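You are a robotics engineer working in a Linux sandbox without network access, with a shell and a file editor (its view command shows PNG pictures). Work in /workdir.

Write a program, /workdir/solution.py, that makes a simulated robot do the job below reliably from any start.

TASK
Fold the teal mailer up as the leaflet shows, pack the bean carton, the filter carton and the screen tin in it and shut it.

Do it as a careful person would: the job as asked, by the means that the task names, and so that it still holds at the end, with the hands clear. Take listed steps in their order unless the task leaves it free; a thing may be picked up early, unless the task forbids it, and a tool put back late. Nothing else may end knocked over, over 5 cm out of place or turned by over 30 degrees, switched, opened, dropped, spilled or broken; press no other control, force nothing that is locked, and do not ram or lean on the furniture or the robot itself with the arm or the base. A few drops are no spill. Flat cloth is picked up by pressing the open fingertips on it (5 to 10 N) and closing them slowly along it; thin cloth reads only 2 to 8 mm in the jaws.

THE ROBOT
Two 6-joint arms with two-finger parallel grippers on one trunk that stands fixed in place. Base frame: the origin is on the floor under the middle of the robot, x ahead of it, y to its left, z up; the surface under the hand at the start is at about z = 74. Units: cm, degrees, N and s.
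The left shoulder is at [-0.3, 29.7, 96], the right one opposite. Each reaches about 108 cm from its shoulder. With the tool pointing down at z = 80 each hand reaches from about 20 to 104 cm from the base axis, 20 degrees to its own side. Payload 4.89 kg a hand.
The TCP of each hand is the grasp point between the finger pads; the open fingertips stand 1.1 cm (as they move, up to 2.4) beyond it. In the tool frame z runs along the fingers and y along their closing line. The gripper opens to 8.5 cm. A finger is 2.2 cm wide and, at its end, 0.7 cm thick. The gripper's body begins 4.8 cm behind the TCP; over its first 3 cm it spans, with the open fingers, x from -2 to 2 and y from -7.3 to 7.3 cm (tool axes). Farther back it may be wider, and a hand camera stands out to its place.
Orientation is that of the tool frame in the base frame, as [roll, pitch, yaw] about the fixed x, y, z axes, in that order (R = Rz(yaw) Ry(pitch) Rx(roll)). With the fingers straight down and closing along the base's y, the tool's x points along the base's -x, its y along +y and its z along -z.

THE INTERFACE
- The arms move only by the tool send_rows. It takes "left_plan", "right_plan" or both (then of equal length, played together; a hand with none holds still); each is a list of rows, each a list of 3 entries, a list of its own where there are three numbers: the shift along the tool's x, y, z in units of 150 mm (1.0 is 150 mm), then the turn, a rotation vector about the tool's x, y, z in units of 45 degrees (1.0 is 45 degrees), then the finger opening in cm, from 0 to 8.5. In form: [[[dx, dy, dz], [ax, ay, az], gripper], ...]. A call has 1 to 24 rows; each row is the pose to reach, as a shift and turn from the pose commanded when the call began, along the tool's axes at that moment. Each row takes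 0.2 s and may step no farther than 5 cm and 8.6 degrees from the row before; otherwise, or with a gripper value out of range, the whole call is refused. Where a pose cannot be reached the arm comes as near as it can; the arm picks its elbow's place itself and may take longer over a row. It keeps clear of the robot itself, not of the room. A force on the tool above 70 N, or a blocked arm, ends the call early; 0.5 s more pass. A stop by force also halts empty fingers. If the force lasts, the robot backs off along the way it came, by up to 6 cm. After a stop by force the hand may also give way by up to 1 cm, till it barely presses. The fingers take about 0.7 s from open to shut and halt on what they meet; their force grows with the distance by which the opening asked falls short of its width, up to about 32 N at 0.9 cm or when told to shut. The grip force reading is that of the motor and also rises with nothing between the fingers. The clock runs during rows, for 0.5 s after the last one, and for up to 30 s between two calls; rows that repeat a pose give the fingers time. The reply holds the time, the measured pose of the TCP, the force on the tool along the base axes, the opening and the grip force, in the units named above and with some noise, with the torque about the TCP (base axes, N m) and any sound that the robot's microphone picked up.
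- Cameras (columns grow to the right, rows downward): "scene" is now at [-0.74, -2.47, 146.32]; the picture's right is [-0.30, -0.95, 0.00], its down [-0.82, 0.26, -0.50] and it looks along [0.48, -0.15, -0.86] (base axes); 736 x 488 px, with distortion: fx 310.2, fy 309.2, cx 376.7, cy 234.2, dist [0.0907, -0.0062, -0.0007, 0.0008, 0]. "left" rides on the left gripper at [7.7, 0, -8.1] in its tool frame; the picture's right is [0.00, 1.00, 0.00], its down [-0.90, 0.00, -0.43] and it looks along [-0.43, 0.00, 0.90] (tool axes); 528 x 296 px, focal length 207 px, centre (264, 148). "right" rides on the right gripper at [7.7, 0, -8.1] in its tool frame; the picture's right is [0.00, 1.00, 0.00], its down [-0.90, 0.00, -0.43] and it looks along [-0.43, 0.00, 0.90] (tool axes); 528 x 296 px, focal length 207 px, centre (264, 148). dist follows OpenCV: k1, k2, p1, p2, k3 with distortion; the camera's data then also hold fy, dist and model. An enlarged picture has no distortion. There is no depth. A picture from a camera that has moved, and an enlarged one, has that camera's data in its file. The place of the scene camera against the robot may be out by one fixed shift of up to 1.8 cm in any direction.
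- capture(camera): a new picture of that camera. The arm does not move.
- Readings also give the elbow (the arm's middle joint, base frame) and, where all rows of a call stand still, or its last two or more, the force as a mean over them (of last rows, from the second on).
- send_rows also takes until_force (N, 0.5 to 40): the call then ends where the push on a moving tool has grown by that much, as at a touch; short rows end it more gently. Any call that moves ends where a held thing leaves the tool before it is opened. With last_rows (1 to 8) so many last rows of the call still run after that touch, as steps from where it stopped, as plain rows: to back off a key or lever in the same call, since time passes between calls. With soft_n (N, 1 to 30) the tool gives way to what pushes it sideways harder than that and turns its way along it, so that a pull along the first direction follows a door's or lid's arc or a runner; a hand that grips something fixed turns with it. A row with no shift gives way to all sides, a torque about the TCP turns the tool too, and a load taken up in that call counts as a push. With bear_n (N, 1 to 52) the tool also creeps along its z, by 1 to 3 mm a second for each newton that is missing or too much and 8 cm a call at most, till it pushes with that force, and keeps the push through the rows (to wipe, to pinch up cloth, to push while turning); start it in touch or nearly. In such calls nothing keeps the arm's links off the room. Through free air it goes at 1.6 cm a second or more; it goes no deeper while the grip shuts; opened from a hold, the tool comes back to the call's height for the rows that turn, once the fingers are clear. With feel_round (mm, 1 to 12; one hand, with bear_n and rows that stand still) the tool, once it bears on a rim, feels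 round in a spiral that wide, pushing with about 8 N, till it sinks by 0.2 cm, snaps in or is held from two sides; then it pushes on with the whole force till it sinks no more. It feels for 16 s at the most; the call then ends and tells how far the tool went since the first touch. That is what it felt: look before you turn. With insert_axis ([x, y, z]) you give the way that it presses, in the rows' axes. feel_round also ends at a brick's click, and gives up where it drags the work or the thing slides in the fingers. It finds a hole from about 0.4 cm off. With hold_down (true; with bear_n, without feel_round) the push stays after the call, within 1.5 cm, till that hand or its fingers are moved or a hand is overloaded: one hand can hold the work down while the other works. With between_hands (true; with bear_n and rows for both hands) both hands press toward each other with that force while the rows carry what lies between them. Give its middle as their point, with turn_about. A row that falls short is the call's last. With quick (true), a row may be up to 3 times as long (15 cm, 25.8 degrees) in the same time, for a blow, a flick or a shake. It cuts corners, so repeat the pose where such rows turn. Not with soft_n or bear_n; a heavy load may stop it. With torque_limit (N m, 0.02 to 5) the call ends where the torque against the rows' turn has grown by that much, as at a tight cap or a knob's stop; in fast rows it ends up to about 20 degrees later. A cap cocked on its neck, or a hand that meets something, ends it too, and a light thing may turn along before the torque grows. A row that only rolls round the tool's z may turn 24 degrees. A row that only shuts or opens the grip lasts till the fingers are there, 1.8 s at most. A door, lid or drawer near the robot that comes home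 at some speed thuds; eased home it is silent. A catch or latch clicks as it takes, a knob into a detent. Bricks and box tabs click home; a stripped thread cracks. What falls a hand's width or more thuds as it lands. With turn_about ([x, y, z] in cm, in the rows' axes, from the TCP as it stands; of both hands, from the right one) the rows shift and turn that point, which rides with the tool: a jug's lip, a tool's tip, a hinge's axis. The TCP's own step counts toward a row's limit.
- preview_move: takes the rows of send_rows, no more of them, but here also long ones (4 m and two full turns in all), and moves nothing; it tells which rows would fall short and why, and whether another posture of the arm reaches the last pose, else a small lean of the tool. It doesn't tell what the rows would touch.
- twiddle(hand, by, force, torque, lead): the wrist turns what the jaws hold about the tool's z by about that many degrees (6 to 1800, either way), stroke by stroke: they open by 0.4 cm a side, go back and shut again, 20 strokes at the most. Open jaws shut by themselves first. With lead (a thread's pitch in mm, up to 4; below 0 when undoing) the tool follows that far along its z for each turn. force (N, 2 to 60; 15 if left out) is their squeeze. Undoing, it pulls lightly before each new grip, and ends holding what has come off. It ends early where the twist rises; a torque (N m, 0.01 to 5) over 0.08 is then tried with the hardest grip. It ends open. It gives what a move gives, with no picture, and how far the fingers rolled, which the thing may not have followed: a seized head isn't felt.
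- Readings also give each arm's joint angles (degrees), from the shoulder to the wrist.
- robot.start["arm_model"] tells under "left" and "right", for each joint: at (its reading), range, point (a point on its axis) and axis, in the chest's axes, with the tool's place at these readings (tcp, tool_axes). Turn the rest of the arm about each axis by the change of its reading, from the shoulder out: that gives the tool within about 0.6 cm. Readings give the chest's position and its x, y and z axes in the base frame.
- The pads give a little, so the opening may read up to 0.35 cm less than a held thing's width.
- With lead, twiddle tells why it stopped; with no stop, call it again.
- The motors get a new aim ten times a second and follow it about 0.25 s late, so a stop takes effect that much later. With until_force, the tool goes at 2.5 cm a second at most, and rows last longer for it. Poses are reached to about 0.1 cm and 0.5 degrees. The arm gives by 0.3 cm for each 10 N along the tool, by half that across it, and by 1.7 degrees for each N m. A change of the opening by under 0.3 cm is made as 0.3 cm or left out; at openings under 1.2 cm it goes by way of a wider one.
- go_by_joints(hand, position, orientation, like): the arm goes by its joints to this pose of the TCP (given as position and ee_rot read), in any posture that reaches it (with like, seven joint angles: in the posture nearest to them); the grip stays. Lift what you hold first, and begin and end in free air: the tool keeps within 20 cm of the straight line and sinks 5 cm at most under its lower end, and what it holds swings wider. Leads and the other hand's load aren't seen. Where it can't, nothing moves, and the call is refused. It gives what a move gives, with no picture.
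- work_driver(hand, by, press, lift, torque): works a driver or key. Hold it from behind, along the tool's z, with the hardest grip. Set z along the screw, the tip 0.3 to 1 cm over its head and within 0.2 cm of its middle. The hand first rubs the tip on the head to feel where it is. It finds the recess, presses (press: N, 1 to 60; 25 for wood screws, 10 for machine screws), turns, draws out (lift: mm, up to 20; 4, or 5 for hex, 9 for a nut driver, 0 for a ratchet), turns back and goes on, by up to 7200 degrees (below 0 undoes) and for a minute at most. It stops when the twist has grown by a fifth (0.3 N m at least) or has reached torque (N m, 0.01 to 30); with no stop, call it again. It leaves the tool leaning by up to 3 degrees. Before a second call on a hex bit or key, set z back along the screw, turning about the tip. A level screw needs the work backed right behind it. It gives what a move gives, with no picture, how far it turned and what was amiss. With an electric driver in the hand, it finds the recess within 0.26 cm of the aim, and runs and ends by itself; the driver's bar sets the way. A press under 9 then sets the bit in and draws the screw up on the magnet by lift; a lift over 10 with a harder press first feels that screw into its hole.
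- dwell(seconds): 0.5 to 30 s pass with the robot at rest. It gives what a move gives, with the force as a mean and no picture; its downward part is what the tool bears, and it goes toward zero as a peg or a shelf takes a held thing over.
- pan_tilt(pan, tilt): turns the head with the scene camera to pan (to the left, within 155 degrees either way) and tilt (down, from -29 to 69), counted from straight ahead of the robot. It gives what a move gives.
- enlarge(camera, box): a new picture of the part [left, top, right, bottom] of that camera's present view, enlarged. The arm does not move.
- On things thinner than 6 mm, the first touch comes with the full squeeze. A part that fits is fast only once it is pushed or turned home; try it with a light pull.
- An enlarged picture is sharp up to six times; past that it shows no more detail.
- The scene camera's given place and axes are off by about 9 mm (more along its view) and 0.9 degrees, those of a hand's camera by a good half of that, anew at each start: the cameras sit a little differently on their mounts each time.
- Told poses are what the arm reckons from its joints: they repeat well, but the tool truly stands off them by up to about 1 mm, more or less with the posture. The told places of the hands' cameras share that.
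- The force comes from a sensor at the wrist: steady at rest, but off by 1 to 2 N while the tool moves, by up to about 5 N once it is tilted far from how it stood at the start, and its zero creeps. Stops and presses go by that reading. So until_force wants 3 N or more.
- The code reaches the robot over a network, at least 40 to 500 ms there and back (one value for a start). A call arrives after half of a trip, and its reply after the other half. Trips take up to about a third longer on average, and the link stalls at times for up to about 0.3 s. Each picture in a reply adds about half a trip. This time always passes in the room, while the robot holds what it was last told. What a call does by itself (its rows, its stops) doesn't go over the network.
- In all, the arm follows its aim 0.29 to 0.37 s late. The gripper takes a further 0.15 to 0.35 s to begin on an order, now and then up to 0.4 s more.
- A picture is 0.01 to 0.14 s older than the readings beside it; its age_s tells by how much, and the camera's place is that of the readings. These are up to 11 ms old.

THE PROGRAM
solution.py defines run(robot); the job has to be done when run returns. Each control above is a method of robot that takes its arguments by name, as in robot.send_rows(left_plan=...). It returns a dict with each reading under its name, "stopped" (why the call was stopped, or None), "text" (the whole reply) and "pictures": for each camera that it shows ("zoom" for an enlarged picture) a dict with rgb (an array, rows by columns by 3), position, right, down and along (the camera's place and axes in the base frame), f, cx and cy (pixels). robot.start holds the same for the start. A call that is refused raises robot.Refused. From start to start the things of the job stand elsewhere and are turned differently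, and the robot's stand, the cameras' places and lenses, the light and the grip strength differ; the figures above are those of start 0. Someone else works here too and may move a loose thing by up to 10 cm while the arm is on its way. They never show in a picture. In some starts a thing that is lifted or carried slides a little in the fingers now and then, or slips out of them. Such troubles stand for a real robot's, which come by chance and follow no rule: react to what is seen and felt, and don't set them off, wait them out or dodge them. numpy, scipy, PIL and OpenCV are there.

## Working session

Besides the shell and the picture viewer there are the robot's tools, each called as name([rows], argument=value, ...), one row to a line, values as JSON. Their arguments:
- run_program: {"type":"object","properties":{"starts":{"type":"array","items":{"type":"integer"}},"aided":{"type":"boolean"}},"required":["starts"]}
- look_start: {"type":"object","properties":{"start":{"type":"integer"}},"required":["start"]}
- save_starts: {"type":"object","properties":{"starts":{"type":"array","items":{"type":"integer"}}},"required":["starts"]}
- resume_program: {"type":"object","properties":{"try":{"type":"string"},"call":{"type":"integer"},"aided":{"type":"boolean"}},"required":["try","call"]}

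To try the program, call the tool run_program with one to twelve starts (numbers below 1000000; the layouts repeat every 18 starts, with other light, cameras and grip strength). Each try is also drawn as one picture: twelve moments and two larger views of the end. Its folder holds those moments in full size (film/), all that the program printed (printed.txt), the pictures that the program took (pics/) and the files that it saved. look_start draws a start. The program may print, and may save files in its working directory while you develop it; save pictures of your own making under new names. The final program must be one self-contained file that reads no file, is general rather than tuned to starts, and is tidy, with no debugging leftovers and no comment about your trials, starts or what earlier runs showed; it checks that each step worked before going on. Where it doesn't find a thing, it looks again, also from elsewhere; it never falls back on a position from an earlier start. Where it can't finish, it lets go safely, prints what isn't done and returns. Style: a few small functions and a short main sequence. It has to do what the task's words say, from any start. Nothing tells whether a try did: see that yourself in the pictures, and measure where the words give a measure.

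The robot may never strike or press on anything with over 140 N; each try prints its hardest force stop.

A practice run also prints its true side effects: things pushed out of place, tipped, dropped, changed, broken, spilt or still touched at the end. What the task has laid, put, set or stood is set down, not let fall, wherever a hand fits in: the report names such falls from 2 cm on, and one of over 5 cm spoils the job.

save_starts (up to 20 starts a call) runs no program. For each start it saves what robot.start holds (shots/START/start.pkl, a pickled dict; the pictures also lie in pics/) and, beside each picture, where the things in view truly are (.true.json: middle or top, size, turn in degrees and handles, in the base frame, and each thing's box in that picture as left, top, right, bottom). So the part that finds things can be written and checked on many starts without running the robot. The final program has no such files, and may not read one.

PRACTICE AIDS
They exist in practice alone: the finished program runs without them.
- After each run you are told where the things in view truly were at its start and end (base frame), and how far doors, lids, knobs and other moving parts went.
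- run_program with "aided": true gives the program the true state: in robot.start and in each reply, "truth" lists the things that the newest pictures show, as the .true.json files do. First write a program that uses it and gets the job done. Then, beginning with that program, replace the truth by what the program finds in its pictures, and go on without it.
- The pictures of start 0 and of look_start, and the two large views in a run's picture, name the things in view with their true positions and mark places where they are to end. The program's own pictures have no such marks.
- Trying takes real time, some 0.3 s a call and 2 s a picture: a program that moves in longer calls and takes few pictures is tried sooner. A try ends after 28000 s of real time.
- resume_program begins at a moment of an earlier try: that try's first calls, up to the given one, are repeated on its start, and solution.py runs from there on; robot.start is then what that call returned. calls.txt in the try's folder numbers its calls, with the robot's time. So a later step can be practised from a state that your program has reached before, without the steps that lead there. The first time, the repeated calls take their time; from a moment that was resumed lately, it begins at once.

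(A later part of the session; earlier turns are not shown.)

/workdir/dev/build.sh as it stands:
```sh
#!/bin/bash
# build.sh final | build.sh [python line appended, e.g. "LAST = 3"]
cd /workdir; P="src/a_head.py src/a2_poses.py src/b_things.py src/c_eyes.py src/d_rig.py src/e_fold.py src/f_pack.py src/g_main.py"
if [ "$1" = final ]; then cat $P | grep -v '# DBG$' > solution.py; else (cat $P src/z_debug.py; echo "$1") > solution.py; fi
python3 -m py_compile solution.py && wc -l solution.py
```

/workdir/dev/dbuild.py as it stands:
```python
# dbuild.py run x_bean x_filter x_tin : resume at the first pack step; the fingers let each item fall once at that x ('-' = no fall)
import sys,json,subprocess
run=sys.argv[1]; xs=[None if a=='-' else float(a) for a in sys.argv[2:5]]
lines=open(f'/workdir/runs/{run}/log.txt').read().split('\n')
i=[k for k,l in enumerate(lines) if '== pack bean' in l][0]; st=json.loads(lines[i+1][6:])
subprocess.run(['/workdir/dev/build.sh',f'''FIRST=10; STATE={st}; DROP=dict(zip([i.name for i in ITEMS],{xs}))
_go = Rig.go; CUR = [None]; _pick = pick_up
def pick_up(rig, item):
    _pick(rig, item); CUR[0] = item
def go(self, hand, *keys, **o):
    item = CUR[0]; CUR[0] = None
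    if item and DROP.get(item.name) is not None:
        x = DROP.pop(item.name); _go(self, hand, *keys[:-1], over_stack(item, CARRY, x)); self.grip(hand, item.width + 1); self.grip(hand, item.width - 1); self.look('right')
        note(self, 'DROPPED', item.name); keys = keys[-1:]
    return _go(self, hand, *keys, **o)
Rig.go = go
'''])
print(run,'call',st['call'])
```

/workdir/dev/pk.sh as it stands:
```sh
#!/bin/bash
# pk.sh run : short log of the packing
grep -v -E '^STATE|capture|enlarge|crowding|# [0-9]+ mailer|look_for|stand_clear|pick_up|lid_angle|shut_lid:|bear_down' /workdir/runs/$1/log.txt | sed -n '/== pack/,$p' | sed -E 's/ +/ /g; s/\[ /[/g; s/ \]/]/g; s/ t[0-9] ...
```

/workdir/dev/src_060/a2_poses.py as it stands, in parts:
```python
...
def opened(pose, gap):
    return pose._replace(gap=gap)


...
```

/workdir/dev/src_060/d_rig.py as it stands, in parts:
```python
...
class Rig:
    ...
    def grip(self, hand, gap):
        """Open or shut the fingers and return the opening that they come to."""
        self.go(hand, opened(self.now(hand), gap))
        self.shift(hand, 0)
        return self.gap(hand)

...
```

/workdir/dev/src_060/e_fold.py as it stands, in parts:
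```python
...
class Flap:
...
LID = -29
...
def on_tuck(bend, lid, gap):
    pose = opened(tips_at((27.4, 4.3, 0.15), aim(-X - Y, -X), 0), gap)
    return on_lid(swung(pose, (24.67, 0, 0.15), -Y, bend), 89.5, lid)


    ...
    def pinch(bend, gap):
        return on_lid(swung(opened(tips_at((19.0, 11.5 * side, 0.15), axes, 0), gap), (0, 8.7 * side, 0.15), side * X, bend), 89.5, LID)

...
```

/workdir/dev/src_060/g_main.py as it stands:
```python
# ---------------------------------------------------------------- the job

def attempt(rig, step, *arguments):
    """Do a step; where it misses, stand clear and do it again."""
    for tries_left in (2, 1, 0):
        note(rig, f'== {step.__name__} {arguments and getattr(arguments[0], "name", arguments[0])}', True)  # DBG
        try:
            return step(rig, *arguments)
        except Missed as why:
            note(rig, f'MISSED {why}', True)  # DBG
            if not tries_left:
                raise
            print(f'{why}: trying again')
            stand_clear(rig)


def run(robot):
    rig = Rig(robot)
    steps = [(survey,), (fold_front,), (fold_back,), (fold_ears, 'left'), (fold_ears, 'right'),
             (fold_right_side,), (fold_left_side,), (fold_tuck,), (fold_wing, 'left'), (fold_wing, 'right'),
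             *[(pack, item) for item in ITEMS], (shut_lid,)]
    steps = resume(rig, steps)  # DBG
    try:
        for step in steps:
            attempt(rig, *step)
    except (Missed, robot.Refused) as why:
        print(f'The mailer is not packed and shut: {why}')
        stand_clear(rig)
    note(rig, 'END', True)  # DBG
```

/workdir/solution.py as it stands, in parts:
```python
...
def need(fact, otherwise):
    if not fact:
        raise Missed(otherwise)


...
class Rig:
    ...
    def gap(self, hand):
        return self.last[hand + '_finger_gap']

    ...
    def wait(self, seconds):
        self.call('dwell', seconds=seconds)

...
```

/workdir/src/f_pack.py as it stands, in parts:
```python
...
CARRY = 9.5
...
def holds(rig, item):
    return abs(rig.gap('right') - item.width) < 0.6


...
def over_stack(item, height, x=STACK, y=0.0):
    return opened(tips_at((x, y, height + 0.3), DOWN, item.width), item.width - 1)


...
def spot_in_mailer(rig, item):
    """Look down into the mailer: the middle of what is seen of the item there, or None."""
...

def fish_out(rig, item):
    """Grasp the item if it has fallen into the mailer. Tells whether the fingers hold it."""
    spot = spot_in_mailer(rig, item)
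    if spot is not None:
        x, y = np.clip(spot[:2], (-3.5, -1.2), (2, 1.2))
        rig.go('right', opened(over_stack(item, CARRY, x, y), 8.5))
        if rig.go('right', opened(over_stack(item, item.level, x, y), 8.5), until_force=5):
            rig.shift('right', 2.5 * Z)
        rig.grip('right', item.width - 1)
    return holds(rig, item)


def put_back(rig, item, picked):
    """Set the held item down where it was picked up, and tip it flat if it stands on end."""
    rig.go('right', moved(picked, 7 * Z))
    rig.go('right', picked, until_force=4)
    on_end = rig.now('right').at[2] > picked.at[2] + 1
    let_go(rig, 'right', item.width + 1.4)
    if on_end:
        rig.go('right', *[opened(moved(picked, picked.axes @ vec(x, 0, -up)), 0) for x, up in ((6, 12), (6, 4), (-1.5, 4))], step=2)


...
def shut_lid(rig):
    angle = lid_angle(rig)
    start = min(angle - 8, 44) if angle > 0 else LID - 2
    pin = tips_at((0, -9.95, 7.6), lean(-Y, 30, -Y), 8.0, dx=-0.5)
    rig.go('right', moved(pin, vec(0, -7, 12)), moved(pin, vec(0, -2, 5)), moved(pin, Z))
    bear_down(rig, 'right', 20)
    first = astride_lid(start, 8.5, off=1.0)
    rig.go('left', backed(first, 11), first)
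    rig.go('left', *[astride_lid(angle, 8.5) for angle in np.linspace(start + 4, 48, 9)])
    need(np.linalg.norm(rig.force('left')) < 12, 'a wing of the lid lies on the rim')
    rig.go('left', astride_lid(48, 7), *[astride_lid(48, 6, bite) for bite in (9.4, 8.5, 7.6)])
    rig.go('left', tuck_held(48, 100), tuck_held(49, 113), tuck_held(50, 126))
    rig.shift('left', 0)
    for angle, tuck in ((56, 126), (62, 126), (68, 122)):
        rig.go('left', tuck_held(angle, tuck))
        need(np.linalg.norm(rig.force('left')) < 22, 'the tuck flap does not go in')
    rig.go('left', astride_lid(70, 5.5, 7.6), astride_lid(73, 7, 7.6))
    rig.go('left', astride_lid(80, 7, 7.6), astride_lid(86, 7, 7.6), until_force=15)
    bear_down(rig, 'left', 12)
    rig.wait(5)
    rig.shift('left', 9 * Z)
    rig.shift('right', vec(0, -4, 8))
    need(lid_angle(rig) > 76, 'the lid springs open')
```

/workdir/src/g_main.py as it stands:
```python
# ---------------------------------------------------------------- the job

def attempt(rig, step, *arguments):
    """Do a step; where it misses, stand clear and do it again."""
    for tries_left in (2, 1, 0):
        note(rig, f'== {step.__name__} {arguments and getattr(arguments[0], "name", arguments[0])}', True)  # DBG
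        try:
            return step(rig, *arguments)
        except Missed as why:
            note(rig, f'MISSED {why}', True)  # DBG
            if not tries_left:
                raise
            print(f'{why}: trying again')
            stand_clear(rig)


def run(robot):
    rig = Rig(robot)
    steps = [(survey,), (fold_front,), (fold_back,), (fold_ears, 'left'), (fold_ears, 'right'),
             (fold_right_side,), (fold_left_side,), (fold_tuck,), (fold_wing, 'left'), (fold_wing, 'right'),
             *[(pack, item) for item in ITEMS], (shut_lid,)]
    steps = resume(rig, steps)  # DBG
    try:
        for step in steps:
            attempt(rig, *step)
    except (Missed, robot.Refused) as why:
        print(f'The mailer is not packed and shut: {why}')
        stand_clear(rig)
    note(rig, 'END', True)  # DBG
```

resume_program(try="060_start84", call=227, aided=true)

```text
start 84: the program ran to its end; ended at 740 s after 185 calls; force stops 0; side effects: none; picture: runs/063_start84/film.png
truly, at the start (base frame, cm): teal mailer middle [52.1, 4.2, 74.1], turned -87.0 degrees; bean carton middle [39.0, -19.2, 74.9], turned -98.0 degrees; teal mailer inside top [52.5, 4.2, 74.3], turned -87.0 degrees; filter carton middle [69.1, -28.7, 74.8], turned -165.0 degrees; screen tin middle [54.0, -29.8, 74.8], turned -68.0 degrees; coffee flask middle [55.1, -38.6, 77.9], turned -90.0 degrees; teal mailer left back ear middle [60.8, 16.8, 74.1], turned to 0.0 degrees (shut 90.0, open 0.0); flask funnel middle [45.1, -38.6, 74.8], turned -90.0 degrees; teal mailer left lid wing middle [70.3, 16.7, 74.1], turned to 0.0 degrees (shut 90.0, open 0.0); brew glass middle [65.1, -38.5, 79.0], turned -90.0 degrees; teal mailer back wall middle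 [61.6, 4.7, 74.1], turned to -0.0 degrees (shut 90.0, open 0.0); tank lid middle [45.1, -48.1, 74.8], turned -90.0 degrees; teal mailer left outer wall middle [51.3, 17.6, 74.1], turned to -0.0 degrees (shut 90.0, open 0.0); teal mailer lid middle [71.0, 5.3, 74.1], turned to -0.0 degrees (shut 90.0, open 0.0); teal mailer left wall top middle [51.0, 21.6, 74.1], turned to 0.0 degrees (shut 90.0, open 0.0); water tank middle [65.1, -47.7, 79.6], turned -90.0 degrees
truly, at the end (base frame, cm): teal mailer middle [51.0, 3.9, 74.1], turned -85.0 degrees; bean carton middle [51.6, 4.0, 75.2], turned -176.0 degrees; teal mailer inside top [51.4, 4.0, 74.3], turned -85.0 degrees; filter carton middle [48.3, 3.6, 79.5], turned -175.0 degrees; screen tin middle [54.0, -28.9, 74.8], turned -72.0 degrees; teal mailer left lid wing middle [57.0, 12.8, 87.7], turned to 97.7 degrees (shut 90.0, open 0.0); teal mailer right lid wing middle [58.4, -3.9, 87.7], turned to 95.4 degrees (shut 90.0, open 0.0); teal mailer tuck flap middle [61.1, 4.8, 93.7], turned to 69.3 degrees (shut 90.0, open 0.0); teal mailer left wall top middle [50.2, 13.4, 81.5], turned to 81.8 degrees (shut 90.0, open 0.0); teal mailer right wall top middle [51.8, -5.5, 81.5], turned to 81.7 degrees (shut 90.0, open 0.0); teal mailer lid middle [60.0, 4.7, 86.3], turned to -32.6 degrees (shut 90.0, open 0.0); teal mailer left outer wall middle [50.2, 13.8, 77.8], turned to 89.7 degrees (shut 90.0, open 0.0); teal mailer right outer wall middle [51.8, -5.9, 77.8], turned to 89.7 degrees (shut 90.0, open 0.0); teal mailer left inner wall middle [50.3, 13.1, 78.0], turned to 97.5 degrees (shut 90.0, open 0.0); teal mailer right inner wall middle [51.8, -5.2, 78.0], turned to 97.7 degrees (shut 90.0, open 0.0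); teal mailer right back ear middle [55.0, -5.3, 77.7], turned to 89.5 degrees (shut 90.0, open 0.0)
truly, parts that move: teal mailer left back ear turns from 90 (shut) to 0 (open) degrees: 0 at the start, 0 to 89.5 on the way, 89.5 at the end; teal mailer left lid wing turns from 90 (shut) to 0 (open) degrees: 0 at the start, 0 to 97.8 on the way, 97.7 at the end; teal mailer back wall turns from 90 (shut) to 0 (open) degrees: -0 at the start, -0 to 89.9 on the way, 89.9 at the end; teal mailer left outer wall turns from 90 (shut) to 0 (open) degrees: -0 at the start, -0 to 89.7 on the way, 89.7 at the end; teal mailer lid turns from 90 (shut) to 0 (open) degrees: -0 at the start, -32.7 to -0 on the way, -32.6 at the end; teal mailer left wall top turns from 90 (shut) to 0 (open) degrees: 0 at the start, 0 to 81.8 on the way, 81.8 at the end; teal mailer right lid wing turns from 90 (shut) to 0 (open) degrees: 95.7 at the start, 95.4 to 95.7 on the way, 95.4 at the end; teal mailer left front ear turns from 90 (shut) to 0 (open) degrees: 89.5 at the start, 89.5 to 89.5 on the way, 89.5 at the end
the bean carton did not lie flat in the mailer: trying again
the screen tin did not lie flat in the mailer: trying again
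the screen tin did not lie flat in the mailer: trying again
The mailer is not packed and shut: the screen tin did not lie flat in the mailer
```

```bash
cd /workdir; dev/pk.sh $(ls runs | tail -1) | grep -v -E 'pack r|let_go|spot_in_mailer r'
```

```text
# 228 == pack bean carton 
# 235 bean carton [39.01 -18.9 74. 81.47] seen 52 true [39.0, -19.2, 74.9] -98.0 
# 239 bean carton [38.86 -18.91 74. 81.29] seen 55 true [39.0, -19.2, 74.9] -98.0 
# 249 DROPPED true [48.0, 3.8, 78.9] -176.0 
# 252 area 18 [-4.39 -0.39 3.5] true [48.0, 3.8, 78.9] -176.0 
253 fish_out r [-3.65 -0.49 10.68] F[-0.2 0.1 -0.4] g8.51 
254 fish_out r [-3.62 -0.42 3.63] F[0.2 0.2 0.1] g8.51 TOUCH 
255 fish_out r [-3.67 -0.42 6.08] F[0.3 -0.1 -0.8] g8.51 
256 fish_out r [-3.67 -0.45 5.29] F[0. 0.3 -0.3] g5.41 
257 fish_out r [-3.67 -0.45 5.29] F[0.1 0.2 -0.1] g5.41 
259 put_back r [-14.08 -22.16 7.28] F[-0.5 0. -0.6] g5.41 
260 put_back r [-14.06 -22.2 4.98] F[-0.1 -0.1 1.1] g5.41 TOUCH 
263 put_back r [-13.62 -20.71 3.83] F[-0.1 0.1 -0.1] g0.0 
# 263 MISSED the bean carton did not lie flat in the mailer 
# 266 == pack bean carton 
# 273 bean carton [38.27 -21.82 74. 80.63] seen 50 true [38.2, -22.1, 74.9] -99.0 
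# 277 bean carton [38.13 -21.87 74. 80.63] seen 53 true [38.2, -22.1, 74.9] -99.0 
# 283 in hand [-0.21 0.06 -0.36] 0.0 seen 29 true [50.7, 3.9, 84.4] -176.0 
284 lower_onto_stack r [0.64 0.05 9.8] F[-0.2 0.1 -0.7] g5.41 
285 lower_onto_stack r [0.68 0.1 0.69] F[-0.2 0.4 0.4] g5.41 TOUCH 
# 289 area 38 [0.45 0.24 3.5] true [51.9, 4.1, 75.2] -176.0 
# 290 == pack filter carton 
# 297 filter carton [69.08 -28.71 74. 15.01] seen 54 true [69.1, -28.7, 74.8] -165.0 
# 301 filter carton [68.97 -28.58 74. 14.51] seen 58 true [69.1, -28.7, 74.8] -165.0 
# 311 DROPPED true [47.7, 3.7, 79.8] -176.0 
# 314 area 17 [-4.24 -0.12 3.5] true [47.7, 3.7, 79.8] -176.0 
315 fish_out r [-3.53 -0.08 10.83] F[0.1 0.2 -0.3] g8.48 
316 fish_out r [-3.52 -0.08 3.53] F[-0.4 0.5 -0.3] g8.48 
317 fish_out r [-3.4 -0.03 3.07] F[1.3 0.2 4.5] g6.17 
318 fish_out r [-3.4 -0.03 3.05] F[1.6 0.2 4.7] g6.11 
# 320 area 36 [-2.81 -0.14 3.5] true [48.6, 3.7, 79.4] -176.0 
# 321 == pack screen tin 
# 328 screen tin [54. -29.62 74. 18.42] seen 43 true [54.0, -29.8, 74.8] -68.0 
# 332 screen tin [53.91 -29.63 74. 1.81] seen 46 true [54.0, -29.8, 74.8] -68.0 
# 342 DROPPED true [54.3, 4.2, 77.8] -131.0 
# 345 area 24 [3.21 0.12 3.5] true [54.3, 4.2, 77.8] -131.0 
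346 fish_out r [2.11 0.09 10.65] F[-0.3 0.4 -0.4] g8.51 
347 fish_out r [2.1 0.06 5.02] F[0. 0.7 0.1] g8.51 
348 fish_out r [2.1 0.06 4.11] F[0.2 0.7 0.3] g5.51 
349 fish_out r [2.1 0.06 4.11] F[-0.1 0.6 0.1] g5.51 
351 put_back r [0.47 -33.76 7.37] F[-0.5 0.4 -0.2] g5.51 
352 put_back r [0.42 -33.79 1.86] F[-0.3 0.1 -0.9] g5.51 TOUCH 
355 put_back r [1.11 -32.41 3.89] F[-0.7 0.2 -0.5] g0.0 
# 355 MISSED the screen tin did not lie flat in the mailer 
# 358 == pack screen tin 
# 365 screen tin [54.27 -28.91 74. 21.38] seen 44 true [54.3, -29.1, 74.8] -72.0 
# 369 screen tin [54.2 -28.92 74. 36.91] seen 47 true [54.3, -29.1, 74.8] -72.0 
# 375 in hand [0.36 -0.04 -0.7] 0.4 seen 25 true [51.0, 3.9, 84.3] -72.0 
376 lower_onto_stack r [0.07 -0.01 9.76] F[-0.2 0.6 -0.8] g5.48 
377 lower_onto_stack r [0.11 -0.02 6.68] F[0.1 -0. -0.4] g5.48 TOUCH 
379 put_back r [0.45 -33.09 7.26] F[-0.3 0. 0.1] g5.48 
380 put_back r [0.42 -33.03 0.44] F[-0.1 0.2 0.2] g5.48 TOUCH 
# 382 MISSED the screen tin did not lie flat in the mailer 
# 385 == pack screen tin 
# 392 screen tin [54.13 -28.86 74. 21.51] seen 43 true [54.2, -29.0, 74.8] -72.0 
# 396 screen tin [54.09 -28.84 74. 38.17] seen 48 true [54.2, -29.0, 74.8] -72.0 
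# 402 in hand [0.37 -0. -0.52] 0.6 seen 23 true [50.7, 3.9, 84.5] -72.0 
403 lower_onto_stack r [0.11 0.14 9.84] F[-0.6 0.6 -0.4] g5.48 
404 lower_onto_stack r [0.14 0.14 6.51] F[-0.2 0.5 -0.3] g5.48 TOUCH 
406 put_back r [0.23 -32.95 7.25] F[-0.4 0.7 -0.3] g5.48 
407 put_back r [0.23 -32.99 0.4] F[0. 0.6 -0.1] g5.48 TOUCH 
# 409 MISSED the screen tin did not lie flat in the mailer 
# 412 END 
```

```bash
cd /workdir; python3 - <<'EOF'
p='src/f_pack.py'; s=open(p).read()
a=s.index('def fish_out'); b=s.index('def put_back')
s=s[:a]+'''def fish_out(rig, item):
    """Grasp the item if it has fallen into the mailer, on end or flat. Tells whether the fingers hold it."""
    spot = spot_in_mailer(rig, item)
    if spot is None:
        return False
    x, y = np.clip(spot[:2], (-3.5, -1.2), (2, 1.2))
    for height in (5.7, item.level):
        rig.go('right', opened(over_stack(item, CARRY - 1, x, y), 8.5))
        rig.go('right', opened(over_stack(item, height, x, y), 8.5), until_force=5)
        rig.grip('right', item.width - 1)
        if holds(rig, item):
            return True
    return False


'''+s[b:]
open(p,'w').write(s)
EOF
python3 dev/dbuild.py 060_start84 -2 -4.5 -4.5
```

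```text
1132 solution.py
060_start84 call 227
```

resume_program(try="060_start84", call=227, aided=true)

```text
start 84: the program ran to its end; ended at 773 s after 217 calls; force stops 0; side effects: gift beans was dropped, not set down; bean carton was let fall 6 cm into its place; picture: runs/064_start84/film.png
truly, at the start (base frame, cm): teal mailer middle [52.1, 4.2, 74.1], turned -87.0 degrees; bean carton middle [39.0, -19.2, 74.9], turned -98.0 degrees; teal mailer inside top [52.5, 4.2, 74.3], turned -87.0 degrees; filter carton middle [69.1, -28.7, 74.8], turned -165.0 degrees; screen tin middle [54.0, -29.8, 74.8], turned -68.0 degrees; coffee flask middle [55.1, -38.6, 77.9], turned -90.0 degrees; teal mailer left back ear middle [60.8, 16.8, 74.1], turned to 0.0 degrees (shut 90.0, open 0.0); flask funnel middle [45.1, -38.6, 74.8], turned -90.0 degrees; teal mailer left lid wing middle [70.3, 16.7, 74.1], turned to 0.0 degrees (shut 90.0, open 0.0); brew glass middle [65.1, -38.5, 79.0], turned -90.0 degrees; teal mailer back wall middle [61.6, 4.7, 74.1], turned to -0.0 degrees (shut 90.0, open 0.0); tank lid middle [45.1, -48.1, 74.8], turned -90.0 degrees; teal mailer left outer wall middle [51.3, 17.6, 74.1], turned to -0.0 degrees (shut 90.0, open 0.0); teal mailer lid middle [71.0, 5.3, 74.1], turned to -0.0 degrees (shut 90.0, open 0.0); teal mailer left wall top middle [51.0, 21.6, 74.1], turned to 0.0 degrees (shut 90.0, open 0.0); water tank middle [65.1, -47.7, 79.6], turned -90.0 degrees
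truly, at the end (base frame, cm): teal mailer left wall top middle [50.7, 13.6, 81.5], turned to 82.1 degrees (shut 90.0, open 0.0); teal mailer right wall top middle [51.9, -5.4, 81.5], turned to 81.9 degrees (shut 90.0, open 0.0); teal mailer left lid wing middle [50.9, 12.4, 78.5], turned to 97.7 degrees (shut 90.0, open 0.0); teal mailer left outer wall middle [50.7, 13.9, 77.8], turned to 89.7 degrees (shut 90.0, open 0.0); teal mailer right lid wing middle [52.0, -4.3, 78.5], turned to 95.5 degrees (shut 90.0, open 0.0); teal mailer left inner wall middle [50.8, 13.2, 77.9], turned to 97.3 degrees (shut 90.0, open 0.0); teal mailer right outer wall middle [52.0, -5.7, 77.8], turned to 89.7 degrees (shut 90.0, open 0.0); teal mailer right inner wall middle [51.9, -5.0, 78.0], turned to 97.5 degrees (shut 90.0, open 0.0); teal mailer lid middle [51.4, 4.1, 81.2], turned to 91.3 degrees (shut 90.0, open 0.0); teal mailer back wall middle [57.2, 4.5, 77.8], turned to 91.0 degrees (shut 90.0, open 0.0); teal mailer tuck flap middle [45.7, 3.7, 77.7], turned to 88.4 degrees (shut 90.0, open 0.0); teal mailer front wall middle [45.4, 3.7, 77.8], turned to 89.3 degrees (shut 90.0, open 0.0); coffee flask middle [55.1, -38.6, 77.9], turned -90.0 degrees; brew glass middle [65.1, -38.5, 79.0], turned -90.0 degrees; flask funnel middle [45.1, -38.6, 74.8], turned -90.0 degrees; glass rack middle [65.1, -43.1, 75.7], turned -90.0 degrees
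truly, parts that move: teal mailer left back ear turns from 90 (shut) to 0 (open) degrees: 0 at the start, 0 to 89.5 on the way, 89.5 at the end; teal mailer left lid wing turns from 90 (shut) to 0 (open) degrees: 0 at the start, 0 to 97.8 on the way, 97.7 at the end; teal mailer back wall turns from 90 (shut) to 0 (open) degrees: -0 at the start, -0 to 91.1 on the way, 91 at the end; teal mailer left outer wall turns from 90 (shut) to 0 (open) degrees: -0 at the start, -0 to 89.7 on the way, 89.7 at the end; teal mailer lid turns from 90 (shut) to 0 (open) degrees: -0 at the start, -32.5 to 91.3 on the way, 91.3 at the end; teal mailer left wall top turns from 90 (shut) to 0 (open) degrees: 0 at the start, 0 to 82.1 on the way, 82.1 at the end; teal mailer right lid wing turns from 90 (shut) to 0 (open) degrees: 95.7 at the start, 95.5 to 95.7 on the way, 95.5 at the end; teal mailer left front ear turns from 90 (shut) to 0 (open) degrees: 89.5 at the start, 89.5 to 89.5 on the way, 89.5 at the end
the bean carton did not lie flat in the mailer: trying again
the filter carton did not lie flat in the mailer: trying again
the screen tin did not lie flat in the mailer: trying again
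```

```bash
cd /workdir; dev/pk.sh $(ls runs | tail -1) | grep -v -E 'pack r|let_go|spot_in_mailer r|seen [0-9]+ true \[[0-9.]+, -|lower_onto|g8.[45]'
```

```text
# 228 == pack bean carton 
# 249 DROPPED true [49.6, 3.9, 78.4] -176.0 
# 252 area 35 [-2.83 0.06 3.5] true [49.6, 3.9, 78.4] -176.0 
255 fish_out r [-2.89 0.08 6.02] F[-0.6 -0.1 2.4] g5.41 
256 fish_out r [-2.88 0.08 6.02] F[-0.3 0. 2.4] g5.41 
258 put_back r [-13.98 -22.01 7.32] F[0.1 0.3 -0.4] g5.41 
259 put_back r [-14.07 -21.99 5.64] F[-0.3 -0.2 -0.2] g5.41 TOUCH 
262 put_back r [-13.58 -20.69 3.92] F[-0.3 0. -0.1] g0.0 
# 262 MISSED the bean carton did not lie flat in the mailer 
# 265 == pack bean carton 
# 282 in hand [-0.24 0.08 -0.36] -0.4 seen 29 true [50.6, 4.0, 84.4] -177.0 
# 288 area 38 [0.45 0.24 3.5] true [51.8, 4.1, 75.2] -177.0 
# 289 == pack filter carton 
# 310 DROPPED true [48.1, 2.8, 79.7] -176.0 
# 313 area 33 [-3.3 -1.33 3.5] true [48.1, 2.8, 79.7] -176.0 
316 fish_out r [-3.35 -1.22 6.04] F[-0.1 0.1 0.6] g5.21 
317 fish_out r [-3.35 -1.22 6.04] F[0.1 0.1 0.4] g5.21 
319 put_back r [15.56 -33.6 7.3] F[0.1 0.2 -0.4] g5.21 
320 put_back r [15.48 -33.55 3.83] F[0.3 0.7 0.6] g5.21 TOUCH 
323 put_back r [17.09 -33.29 3.93] F[-0.4 0.5 -0.6] g0.0 
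# 323 MISSED the filter carton did not lie flat in the mailer 
# 326 == pack filter carton 
# 343 in hand [0.18 -0.09 -0.37] -0.4 seen 24 true [51.1, 3.9, 84.2] -176.0 
# 349 area 35 [0.89 0.2 3.5] true [51.8, 3.9, 77.0] -176.0 
# 350 == pack screen tin 
# 371 DROPPED true [47.4, 3.7, 80.5] -118.0 
# 374 area 14 [-4.14 -0.36 3.5] true [47.4, 3.7, 80.5] -118.0 
377 fish_out r [-3.52 -0.44 5.93] F[0.2 0.8 0.3] g5.51 
378 fish_out r [-3.52 -0.44 5.93] F[0.3 0.7 0.3] g5.51 
380 put_back r [0.57 -33.75 7.33] F[-0.1 0.2 -0.8] g5.51 
381 put_back r [0.61 -33.81 2.04] F[0.6 0.8 1.] g5.51 TOUCH 
384 put_back r [1.27 -32.39 3.87] F[-0.4 0.7 -0.3] g0.0 
# 384 MISSED the screen tin did not lie flat in the mailer 
# 387 == pack screen tin 
# 404 in hand [0.4 -0.02 -0.67] 0.4 seen 25 true [51.0, 4.0, 84.3] -132.0 
# 410 area 30 [0.83 -0.07 3.5] true [51.6, 4.0, 78.7] -132.0 
# 411 == shut_lid () 
# 417 lid ['#############........................................###', '#############........................................###']
# 444 lid ['....................................................####', '....................................................####']
# 444 END 
```

```bash
cd /workdir; sed -i 's/for tries_left in (2, 1, 0):/for tries_left in (3, 2, 1, 0):/' src/g_main.py; python3 dev/dbuild.py 060_start84 -11 -7 -0.5
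```

```text
1132 solution.py
060_start84 call 227
```

resume_program(try="060_start84", call=227, aided=true)

```text
start 84: the program ran to its end; ended at 744 s after 207 calls; force stops 0; side effects: screen tin was let fall 5 cm into its place; picture: runs/065_start84/film.png
truly, at the start (base frame, cm): teal mailer middle [52.1, 4.2, 74.1], turned -87.0 degrees; bean carton middle [39.0, -19.2, 74.9], turned -98.0 degrees; teal mailer inside top [52.5, 4.2, 74.3], turned -87.0 degrees; filter carton middle [69.1, -28.7, 74.8], turned -165.0 degrees; screen tin middle [54.0, -29.8, 74.8], turned -68.0 degrees; coffee flask middle [55.1, -38.6, 77.9], turned -90.0 degrees; teal mailer left back ear middle [60.8, 16.8, 74.1], turned to 0.0 degrees (shut 90.0, open 0.0); flask funnel middle [45.1, -38.6, 74.8], turned -90.0 degrees; teal mailer left lid wing middle [70.3, 16.7, 74.1], turned to 0.0 degrees (shut 90.0, open 0.0); brew glass middle [65.1, -38.5, 79.0], turned -90.0 degrees; teal mailer back wall middle [61.6, 4.7, 74.1], turned to -0.0 degrees (shut 90.0, open 0.0); tank lid middle [45.1, -48.1, 74.8], turned -90.0 degrees; teal mailer left outer wall middle [51.3, 17.6, 74.1], turned to -0.0 degrees (shut 90.0, open 0.0); teal mailer lid middle [71.0, 5.3, 74.1], turned to -0.0 degrees (shut 90.0, open 0.0); teal mailer left wall top middle [51.0, 21.6, 74.1], turned to 0.0 degrees (shut 90.0, open 0.0); water tank middle [65.1, -47.7, 79.6], turned -90.0 degrees
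truly, at the end (base frame, cm): teal mailer middle [51.4, 4.1, 74.1], turned -86.0 degrees; teal mailer left wall top middle [50.7, 13.6, 81.5], turned to 82.0 degrees (shut 90.0, open 0.0); teal mailer right wall top middle [52.0, -5.4, 81.5], turned to 82.2 degrees (shut 90.0, open 0.0); teal mailer left lid wing middle [50.9, 12.4, 78.5], turned to 97.7 degrees (shut 90.0, open 0.0); teal mailer left outer wall middle [50.7, 13.9, 77.8], turned to 89.7 degrees (shut 90.0, open 0.0); teal mailer right lid wing middle [52.1, -4.3, 78.5], turned to 95.5 degrees (shut 90.0, open 0.0); teal mailer left inner wall middle [50.7, 13.2, 77.9], turned to 97.4 degrees (shut 90.0, open 0.0); teal mailer right outer wall middle [52.0, -5.7, 77.8], turned to 89.7 degrees (shut 90.0, open 0.0); teal mailer right inner wall middle [52.0, -5.0, 77.9], turned to 97.2 degrees (shut 90.0, open 0.0); teal mailer lid middle [51.4, 4.1, 81.2], turned to 91.3 degrees (shut 90.0, open 0.0); teal mailer back wall middle [57.2, 4.5, 77.8], turned to 91.0 degrees (shut 90.0, open 0.0); teal mailer tuck flap middle [45.7, 3.7, 77.7], turned to 88.4 degrees (shut 90.0, open 0.0); teal mailer front wall middle [45.4, 3.7, 77.8], turned to 89.3 degrees (shut 90.0, open 0.0); coffee flask middle [55.1, -38.6, 77.9], turned -90.0 degrees; brew glass middle [65.1, -38.5, 79.0], turned -90.0 degrees; flask funnel middle [45.1, -38.6, 74.8], turned -90.0 degrees
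truly, parts that move: teal mailer left back ear turns from 90 (shut) to 0 (open) degrees: 0 at the start, 0 to 89.5 on the way, 89.5 at the end; teal mailer left lid wing turns from 90 (shut) to 0 (open) degrees: 0 at the start, 0 to 97.8 on the way, 97.7 at the end; teal mailer back wall turns from 90 (shut) to 0 (open) degrees: -0 at the start, -0 to 91.1 on the way, 91 at the end; teal mailer left outer wall turns from 90 (shut) to 0 (open) degrees: -0 at the start, -0 to 89.7 on the way, 89.7 at the end; teal mailer lid turns from 90 (shut) to 0 (open) degrees: -0 at the start, -32.4 to 91.3 on the way, 91.3 at the end; teal mailer left wall top turns from 90 (shut) to 0 (open) degrees: 0 at the start, 0 to 82 on the way, 82 at the end; teal mailer right lid wing turns from 90 (shut) to 0 (open) degrees: 95.7 at the start, 95.5 to 95.7 on the way, 95.5 at the end; teal mailer left front ear turns from 90 (shut) to 0 (open) degrees: 89.5 at the start, 89.5 to 89.5 on the way, 89.5 at the end
the bean carton slipped out of the fingers: trying again
the filter carton slipped out of the fingers: trying again
the screen tin did not lie flat in the mailer: trying again
```

```bash
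cd /workdir; dev/pk.sh $(ls runs | tail -1) | grep -v -E 'pack r|let_go|spot_in_mailer r|lower_onto|g8.[45]' | head -50
```

```text
# 228 == pack bean carton 
# 235 bean carton [39.02 -18.9 74. 81.39] seen 52 true [39.0, -19.2, 74.9] -98.0 
# 239 bean carton [38.86 -18.89 74. 81.23] seen 51 true [39.0, -19.2, 74.9] -98.0 
# 249 DROPPED true [40.2, 3.4, 74.9] -177.0 
# 252 area 0 None true [40.2, 3.4, 74.9] -177.0 
# 254 area 0 None true [40.2, 3.4, 74.9] -177.0 
# 255 MISSED the bean carton slipped out of the fingers 
# 258 == pack bean carton 
# 265 bean carton [40.38 3.48 74. 2.31] seen 55 true [40.2, 3.4, 74.9] -177.0 
# 269 bean carton [40.18 3.52 74. 2.39] seen 61 true [40.2, 3.4, 74.9] -177.0 
# 275 in hand [0.04 -0. -0.35] -0.0 seen 29 true [51.0, 4.0, 84.4] -176.0 
# 281 area 37 [0.43 0.27 3.5] true [51.9, 4.0, 75.2] -176.0 
# 282 == pack filter carton 
# 289 filter carton [69.06 -28.69 74. 14.66] seen 55 true [69.1, -28.7, 74.8] -165.0 
# 293 filter carton [68.94 -28.6 74. 14.61] seen 58 true [69.1, -28.7, 74.8] -165.0 
# 303 DROPPED true [39.5, 3.3, 74.8] 3.0 
# 306 area 0 None true [39.5, 3.3, 74.8] 3.0 
# 308 area 0 None true [39.5, 3.3, 74.8] 3.0 
# 309 MISSED the filter carton slipped out of the fingers 
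# 312 == pack filter carton 
# 319 filter carton [39.87 3.35 74. 2.63] seen 47 true [39.5, 3.3, 74.8] 3.0 
# 323 filter carton [39.6 3.37 74. 2.8] seen 54 true [39.5, 3.3, 74.8] 3.0 
# 329 in hand [0.01 -0.07 -0.25] -0.2 seen 24 true [51.0, 3.9, 84.4] 4.0 
# 335 area 40 [0.5 0. 3.5] true [51.9, 4.0, 77.0] 4.0 
# 336 == pack screen tin 
# 343 screen tin [54. -29.63 74. 18.92] seen 40 true [54.0, -29.8, 74.8] -68.0 
# 347 screen tin [53.9 -29.6 74. 0.63] seen 46 true [54.0, -29.8, 74.8] -68.0 
# 357 DROPPED true [50.8, 3.9, 78.7] -135.0 
# 360 area 31 [0.23 -0.19 3.5] true [50.8, 3.9, 78.7] -135.0 
363 fish_out r [0.13 -0.17 5.81] F[0. 0. 0.2] g4.65 
364 fish_out r [0.13 -0.17 5.81] F[-0.1 0.2 0.2] g4.65 
367 fish_out r [0.16 -0.18 4.18] F[-0.2 0.3 0.4] g5.51 
368 fish_out r [0.16 -0.18 4.18] F[-0.2 0.1 0.4] g5.51 
370 put_back r [0.4 -33.69 7.25] F[-0.1 0.2 -0.5] g5.51 
371 put_back r [0.41 -33.75 0.3] F[0.2 0.2 0.1] g5.51 TOUCH 
# 373 MISSED the screen tin did not lie flat in the mailer 
# 376 == pack screen tin 
# 383 screen tin [53.56 -30.28 74. 19.01] seen 40 true [53.6, -30.4, 74.8] -75.0 
# 387 screen tin [53.42 -30.25 74. 34.86] seen 46 true [53.6, -30.4, 74.8] -75.0 
# 393 in hand [0.35 -0.05 -0.73] 0.6 seen 25 true [51.0, 3.9, 84.3] -135.0 
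# 399 area 31 [0.81 0. 3.5] true [51.5, 4.0, 78.7] -135.0 
# 400 == shut_lid () 
# 406 lid ['##############......................................####', '##############.......................................###']
# 434 lid ['.....................................................###', '....................................................####']
# 434 END 
```

```bash
cd /workdir; ls runs | tail -3; dev/build.sh final; grep -n -E 'DBG|note\(|trace\(|resume\(|truth|open\(|DROP|STATE' solution.py; python3 -m pyflakes solution.py 2>&1 | head; python3 - <<'EOF'
import ast,re
s=open('/workdir/solution.py').read(); t=ast.parse(s)
names=[n.name for n in ast.walk(t) if isinstance(n,(ast.FunctionDef,ast.ClassDef))]+[x.id for n in t.body if isinstance(n,ast.Assign) for x in ast.walk(n.targets[0]) if isinstance(x,ast.Name)]
print('unused:',[n for n in names if len(re.findall(r'\b'+n+r'\b',s))<2])
print('longest line',max(map(len,s.split('\n'))),'| longest functions',sorted([(n.end_lineno-n.lineno+1,n.name) for n in ast.walk(t) if isinstance(n,ast.FunctionDef)])[-5:])
EOF
sed -n '/^def lower_onto_stack/,/^# -.* shutting/p' solution.py; sed -n '/^# -.* the job/,$p' solution.py
```

```text
063_start84
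064_start84
065_start84
1067 solution.py
python3.13: No module named pyflakes
unused: ['run']
longest line 156 | longest functions [(20, 'refine'), (20, 'survey'), (23, 'play'), (23, 'shut_lid'), (27, 'fold_wing')]
def lower_onto_stack(rig, item):
    """Tells whether the item has come to rest below the rim, still in the fingers."""
    x = STACK - seat_in_hand(rig, item)
    rig.go('right', over_stack(item, CARRY, x))
    rig.go('right', over_stack(item, -0.5, x), until_force=4)
    return holds(rig, item) and rig.now('right').at[2] < over_stack(item, 7 - item.height).at[2]


def spot_in_mailer(rig, item):
    """Look down into the mailer: the middle of what is seen of the item there, or None."""
    rig.go('right', opened(over_stack(item, CARRY + 2, STACK - 1), 7.5))
    view, spots = rig.look('right'), np.array([(x, y, 3.5) for x in range(-5, 6) for y in range(-8, 9)])
    seen = spots[view.shows(item.shape.colour, view.project(placed(spots, rig.place))[0]) > 0]
    return seen.mean(0) if len(seen) > 8 else None


def fish_out(rig, item):
    """Grasp the item if it has fallen into the mailer, on end or flat. Tells whether the fingers hold it."""
    spot = spot_in_mailer(rig, item)
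    if spot is None:
        return False
    x, y = np.clip(spot[:2], (-3.5, -1.2), (2, 1.2))
    for height in (5.7, item.level):
        rig.go('right', opened(over_stack(item, CARRY - 1, x, y), 8.5))
        rig.go('right', opened(over_stack(item, height, x, y), 8.5), until_force=5)
        rig.grip('right', item.width - 1)
        if holds(rig, item):
            return True
    return False


def put_back(rig, item, picked):
    """Set the held item down where it was picked up, and tip it flat if it stands on end."""
    rig.go('right', moved(picked, 7 * Z))
    rig.go('right', picked, until_force=4)
    on_end = rig.now('right').at[2] > picked.at[2] + 1
    let_go(rig, 'right', item.width + 1.4)
    if on_end:
        rig.go('right', *[opened(moved(picked, picked.axes @ vec(x, 0, -up)), 0) for x, up in ((6, 12), (6, 4), (-1.5, 4))], step=2)


def pack(rig, item):
    """Lay the item on the stack in the middle of the mailer, clear of the wings and the tuck flap."""
    rig.play({hand: [watching(hand)] for hand in SIDE})
    find_mailer(rig)
    pick_up(rig, item)
    picked = rig.now('right')
    way = [moved(picked, CARRY * Z), *[over_stack(item, CARRY, x, y) for x, y in ((-13, -20), (-13, 0), (STACK - 1, 0))]]
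    rig.go('right', *way)
    if holds(rig, item) and lower_onto_stack(rig, item):
        rig.grip('right', item.width + 1.2)
    elif holds(rig, item) or fish_out(rig, item):
        rig.go('right', *[moved(pose, 6 * Z) for pose in way[::-1]])
        put_back(rig, item, picked)
        raise Missed(f'the {item.name} did not lie flat in the mailer')
    packed = spot_in_mailer(rig, item) is not None
    rig.go('right', *[opened(over_stack(item, CARRY + 3, -5, y), 7.5) for y in (0, -16)])
    need(packed, f'the {item.name} slipped out of the fingers')


# ---------------------------------------------------------------- shutting
# ---------------------------------------------------------------- the job

def attempt(rig, step, *arguments):
    """Do a step; where it misses, stand clear and do it again."""
    for tries_left in (3, 2, 1, 0):
        try:
            return step(rig, *arguments)
        except Missed as why:
            if not tries_left:
                raise
            print(f'{why}: trying again')
            stand_clear(rig)


def run(robot):
    rig = Rig(robot)
    steps = [(survey,), (fold_front,), (fold_back,), (fold_ears, 'left'), (fold_ears, 'right'),
             (fold_right_side,), (fold_left_side,), (fold_tuck,), (fold_wing, 'left'), (fold_wing, 'right'),
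             *[(pack, item) for item in ITEMS], (shut_lid,)]
    try:
        for step in steps:
            attempt(rig, *step)
    except (Missed, robot.Refused) as why:
        print(f'The mailer is not packed and shut: {why}')
        stand_clear(rig)
```

```bash
cd /workdir; python3 - <<'EOF'
import re,glob,collections
out=collections.defaultdict(list)
for f in sorted(glob.glob('runs/059_*/log.txt')+glob.glob('runs/060_*/log.txt')):
    seen=collections.defaultdict(list)
    for l in open(f):
        m=re.match(r'\d+ t\d+ (fold_tuck|fold_wing):(\d+) ([lr]) \[.*?\] F\[(.*?)\] g([\d.]+)',l)
        if m: seen[m[1],m[3],m[2]]=(float(m[5]),sum(float(v)**2 for v in m[4].split())**.5)
    for k,v in seen.items(): out[k].append(v)
for k,v in out.items(): print(k,len(v),'gap %.2f..%.2f'%(min(a for a,b in v),max(a for a,b in v)),'F %.1f..%.1f'%(min(b for a,b in v),max(b for a,b in v)))
EOF
grep -n -A1 "fingers missed the tuck\|fingers missed the {hand} wing" dev/debug_059.py | cut -c1-120
```

```text
('fold_tuck', 'l', '828') 18 gap 6.98..7.05 F 0.5..6.3
('fold_tuck', 'l', '829') 18 gap 0.26..0.33 F 0.5..6.5
('fold_tuck', 'l', '830') 18 gap 0.27..0.33 F 1.2..11.7
('fold_tuck', 'l', '832') 18 gap 0.26..0.33 F 1.0..8.0
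('fold_wing', 'l', '855') 18 gap 5.98..6.01 F 0.9..8.3
('fold_wing', 'l', '856') 18 gap 0.27..0.33 F 1.2..8.2
('fold_wing', 'l', '857') 18 gap 0.26..0.33 F 1.7..7.3
('fold_wing', 'l', '859') 18 gap 4.19..4.28 F 0.8..9.5
('fold_wing', 'l', '860') 18 gap 1.39..1.68 F 0.5..9.2
('fold_wing', 'l', '862') 18 gap 7.48..7.57 F 1.6..7.9
('fold_wing', 'r', '855') 18 gap 6.03..6.08 F 0.3..5.4
('fold_wing', 'r', '856') 18 gap 0.27..0.33 F 1.9..5.7
('fold_wing', 'r', '857') 18 gap 0.27..0.33 F 1.9..7.2
('fold_wing', 'r', '859') 18 gap 4.19..4.24 F 1.2..5.2
('fold_wing', 'r', '860') 18 gap 1.37..1.68 F 1.1..5.7
('fold_wing', 'r', '862') 18 gap 7.48..7.57 F 0.4..5.9
829:    need(rig.grip('left', 0) > 0.15, 'the fingers missed the tuck flap')
830-    rig.go('left', *[on_tuck(bend, LID - bend / 7, 0) for bend in range(15, 121, 15)])
--
856:    need(rig.grip(hand, 0) > 0.15, f'the fingers missed the {hand} wing')
857-    rig.go(hand, *[pinch(bend, 0) for bend in (*range(15, 106, 15), 90, 75, 60)])
```

```bash
cd /workdir; python3 - <<'EOF'
p='src/e_fold.py'; s=open(p).read()
a="""    rig.wait(5)
    rig.go('left', *[on_tuck(bend, LID - (bend - 65) / 4, 0) for bend in (105, 90, 70)])
"""
assert a in s
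s=s.replace(a,a+"""    need(rig.gap('left') > 0.15, 'the tuck flap slid out of the fingers')
""")
a="""    rig.go(hand, *[pinch(bend, 0) for bend in (*range(15, 106, 15), 90, 75, 60)])
"""
assert a in s
s=s.replace(a,a+"""    need(rig.gap(hand) > 0.15, f'the {hand} wing slid out of the fingers')
""")
open(p,'w').write(s)
p='src/f_pack.py'; s=open(p).read()
assert "((-13, -20), (-13, 0)" in s
s=s.replace("((-13, -20), (-13, 0)","((-13, -22), (-13, 0)")
open(p,'w').write(s)
EOF
dev/build.sh final; cp solution.py dev/final_v1.py; md5sum solution.py; grep -c DBG solution.py
```

```text
1069 solution.py
4ca5031f45688174049067b95d80c94a  solution.py
0
```

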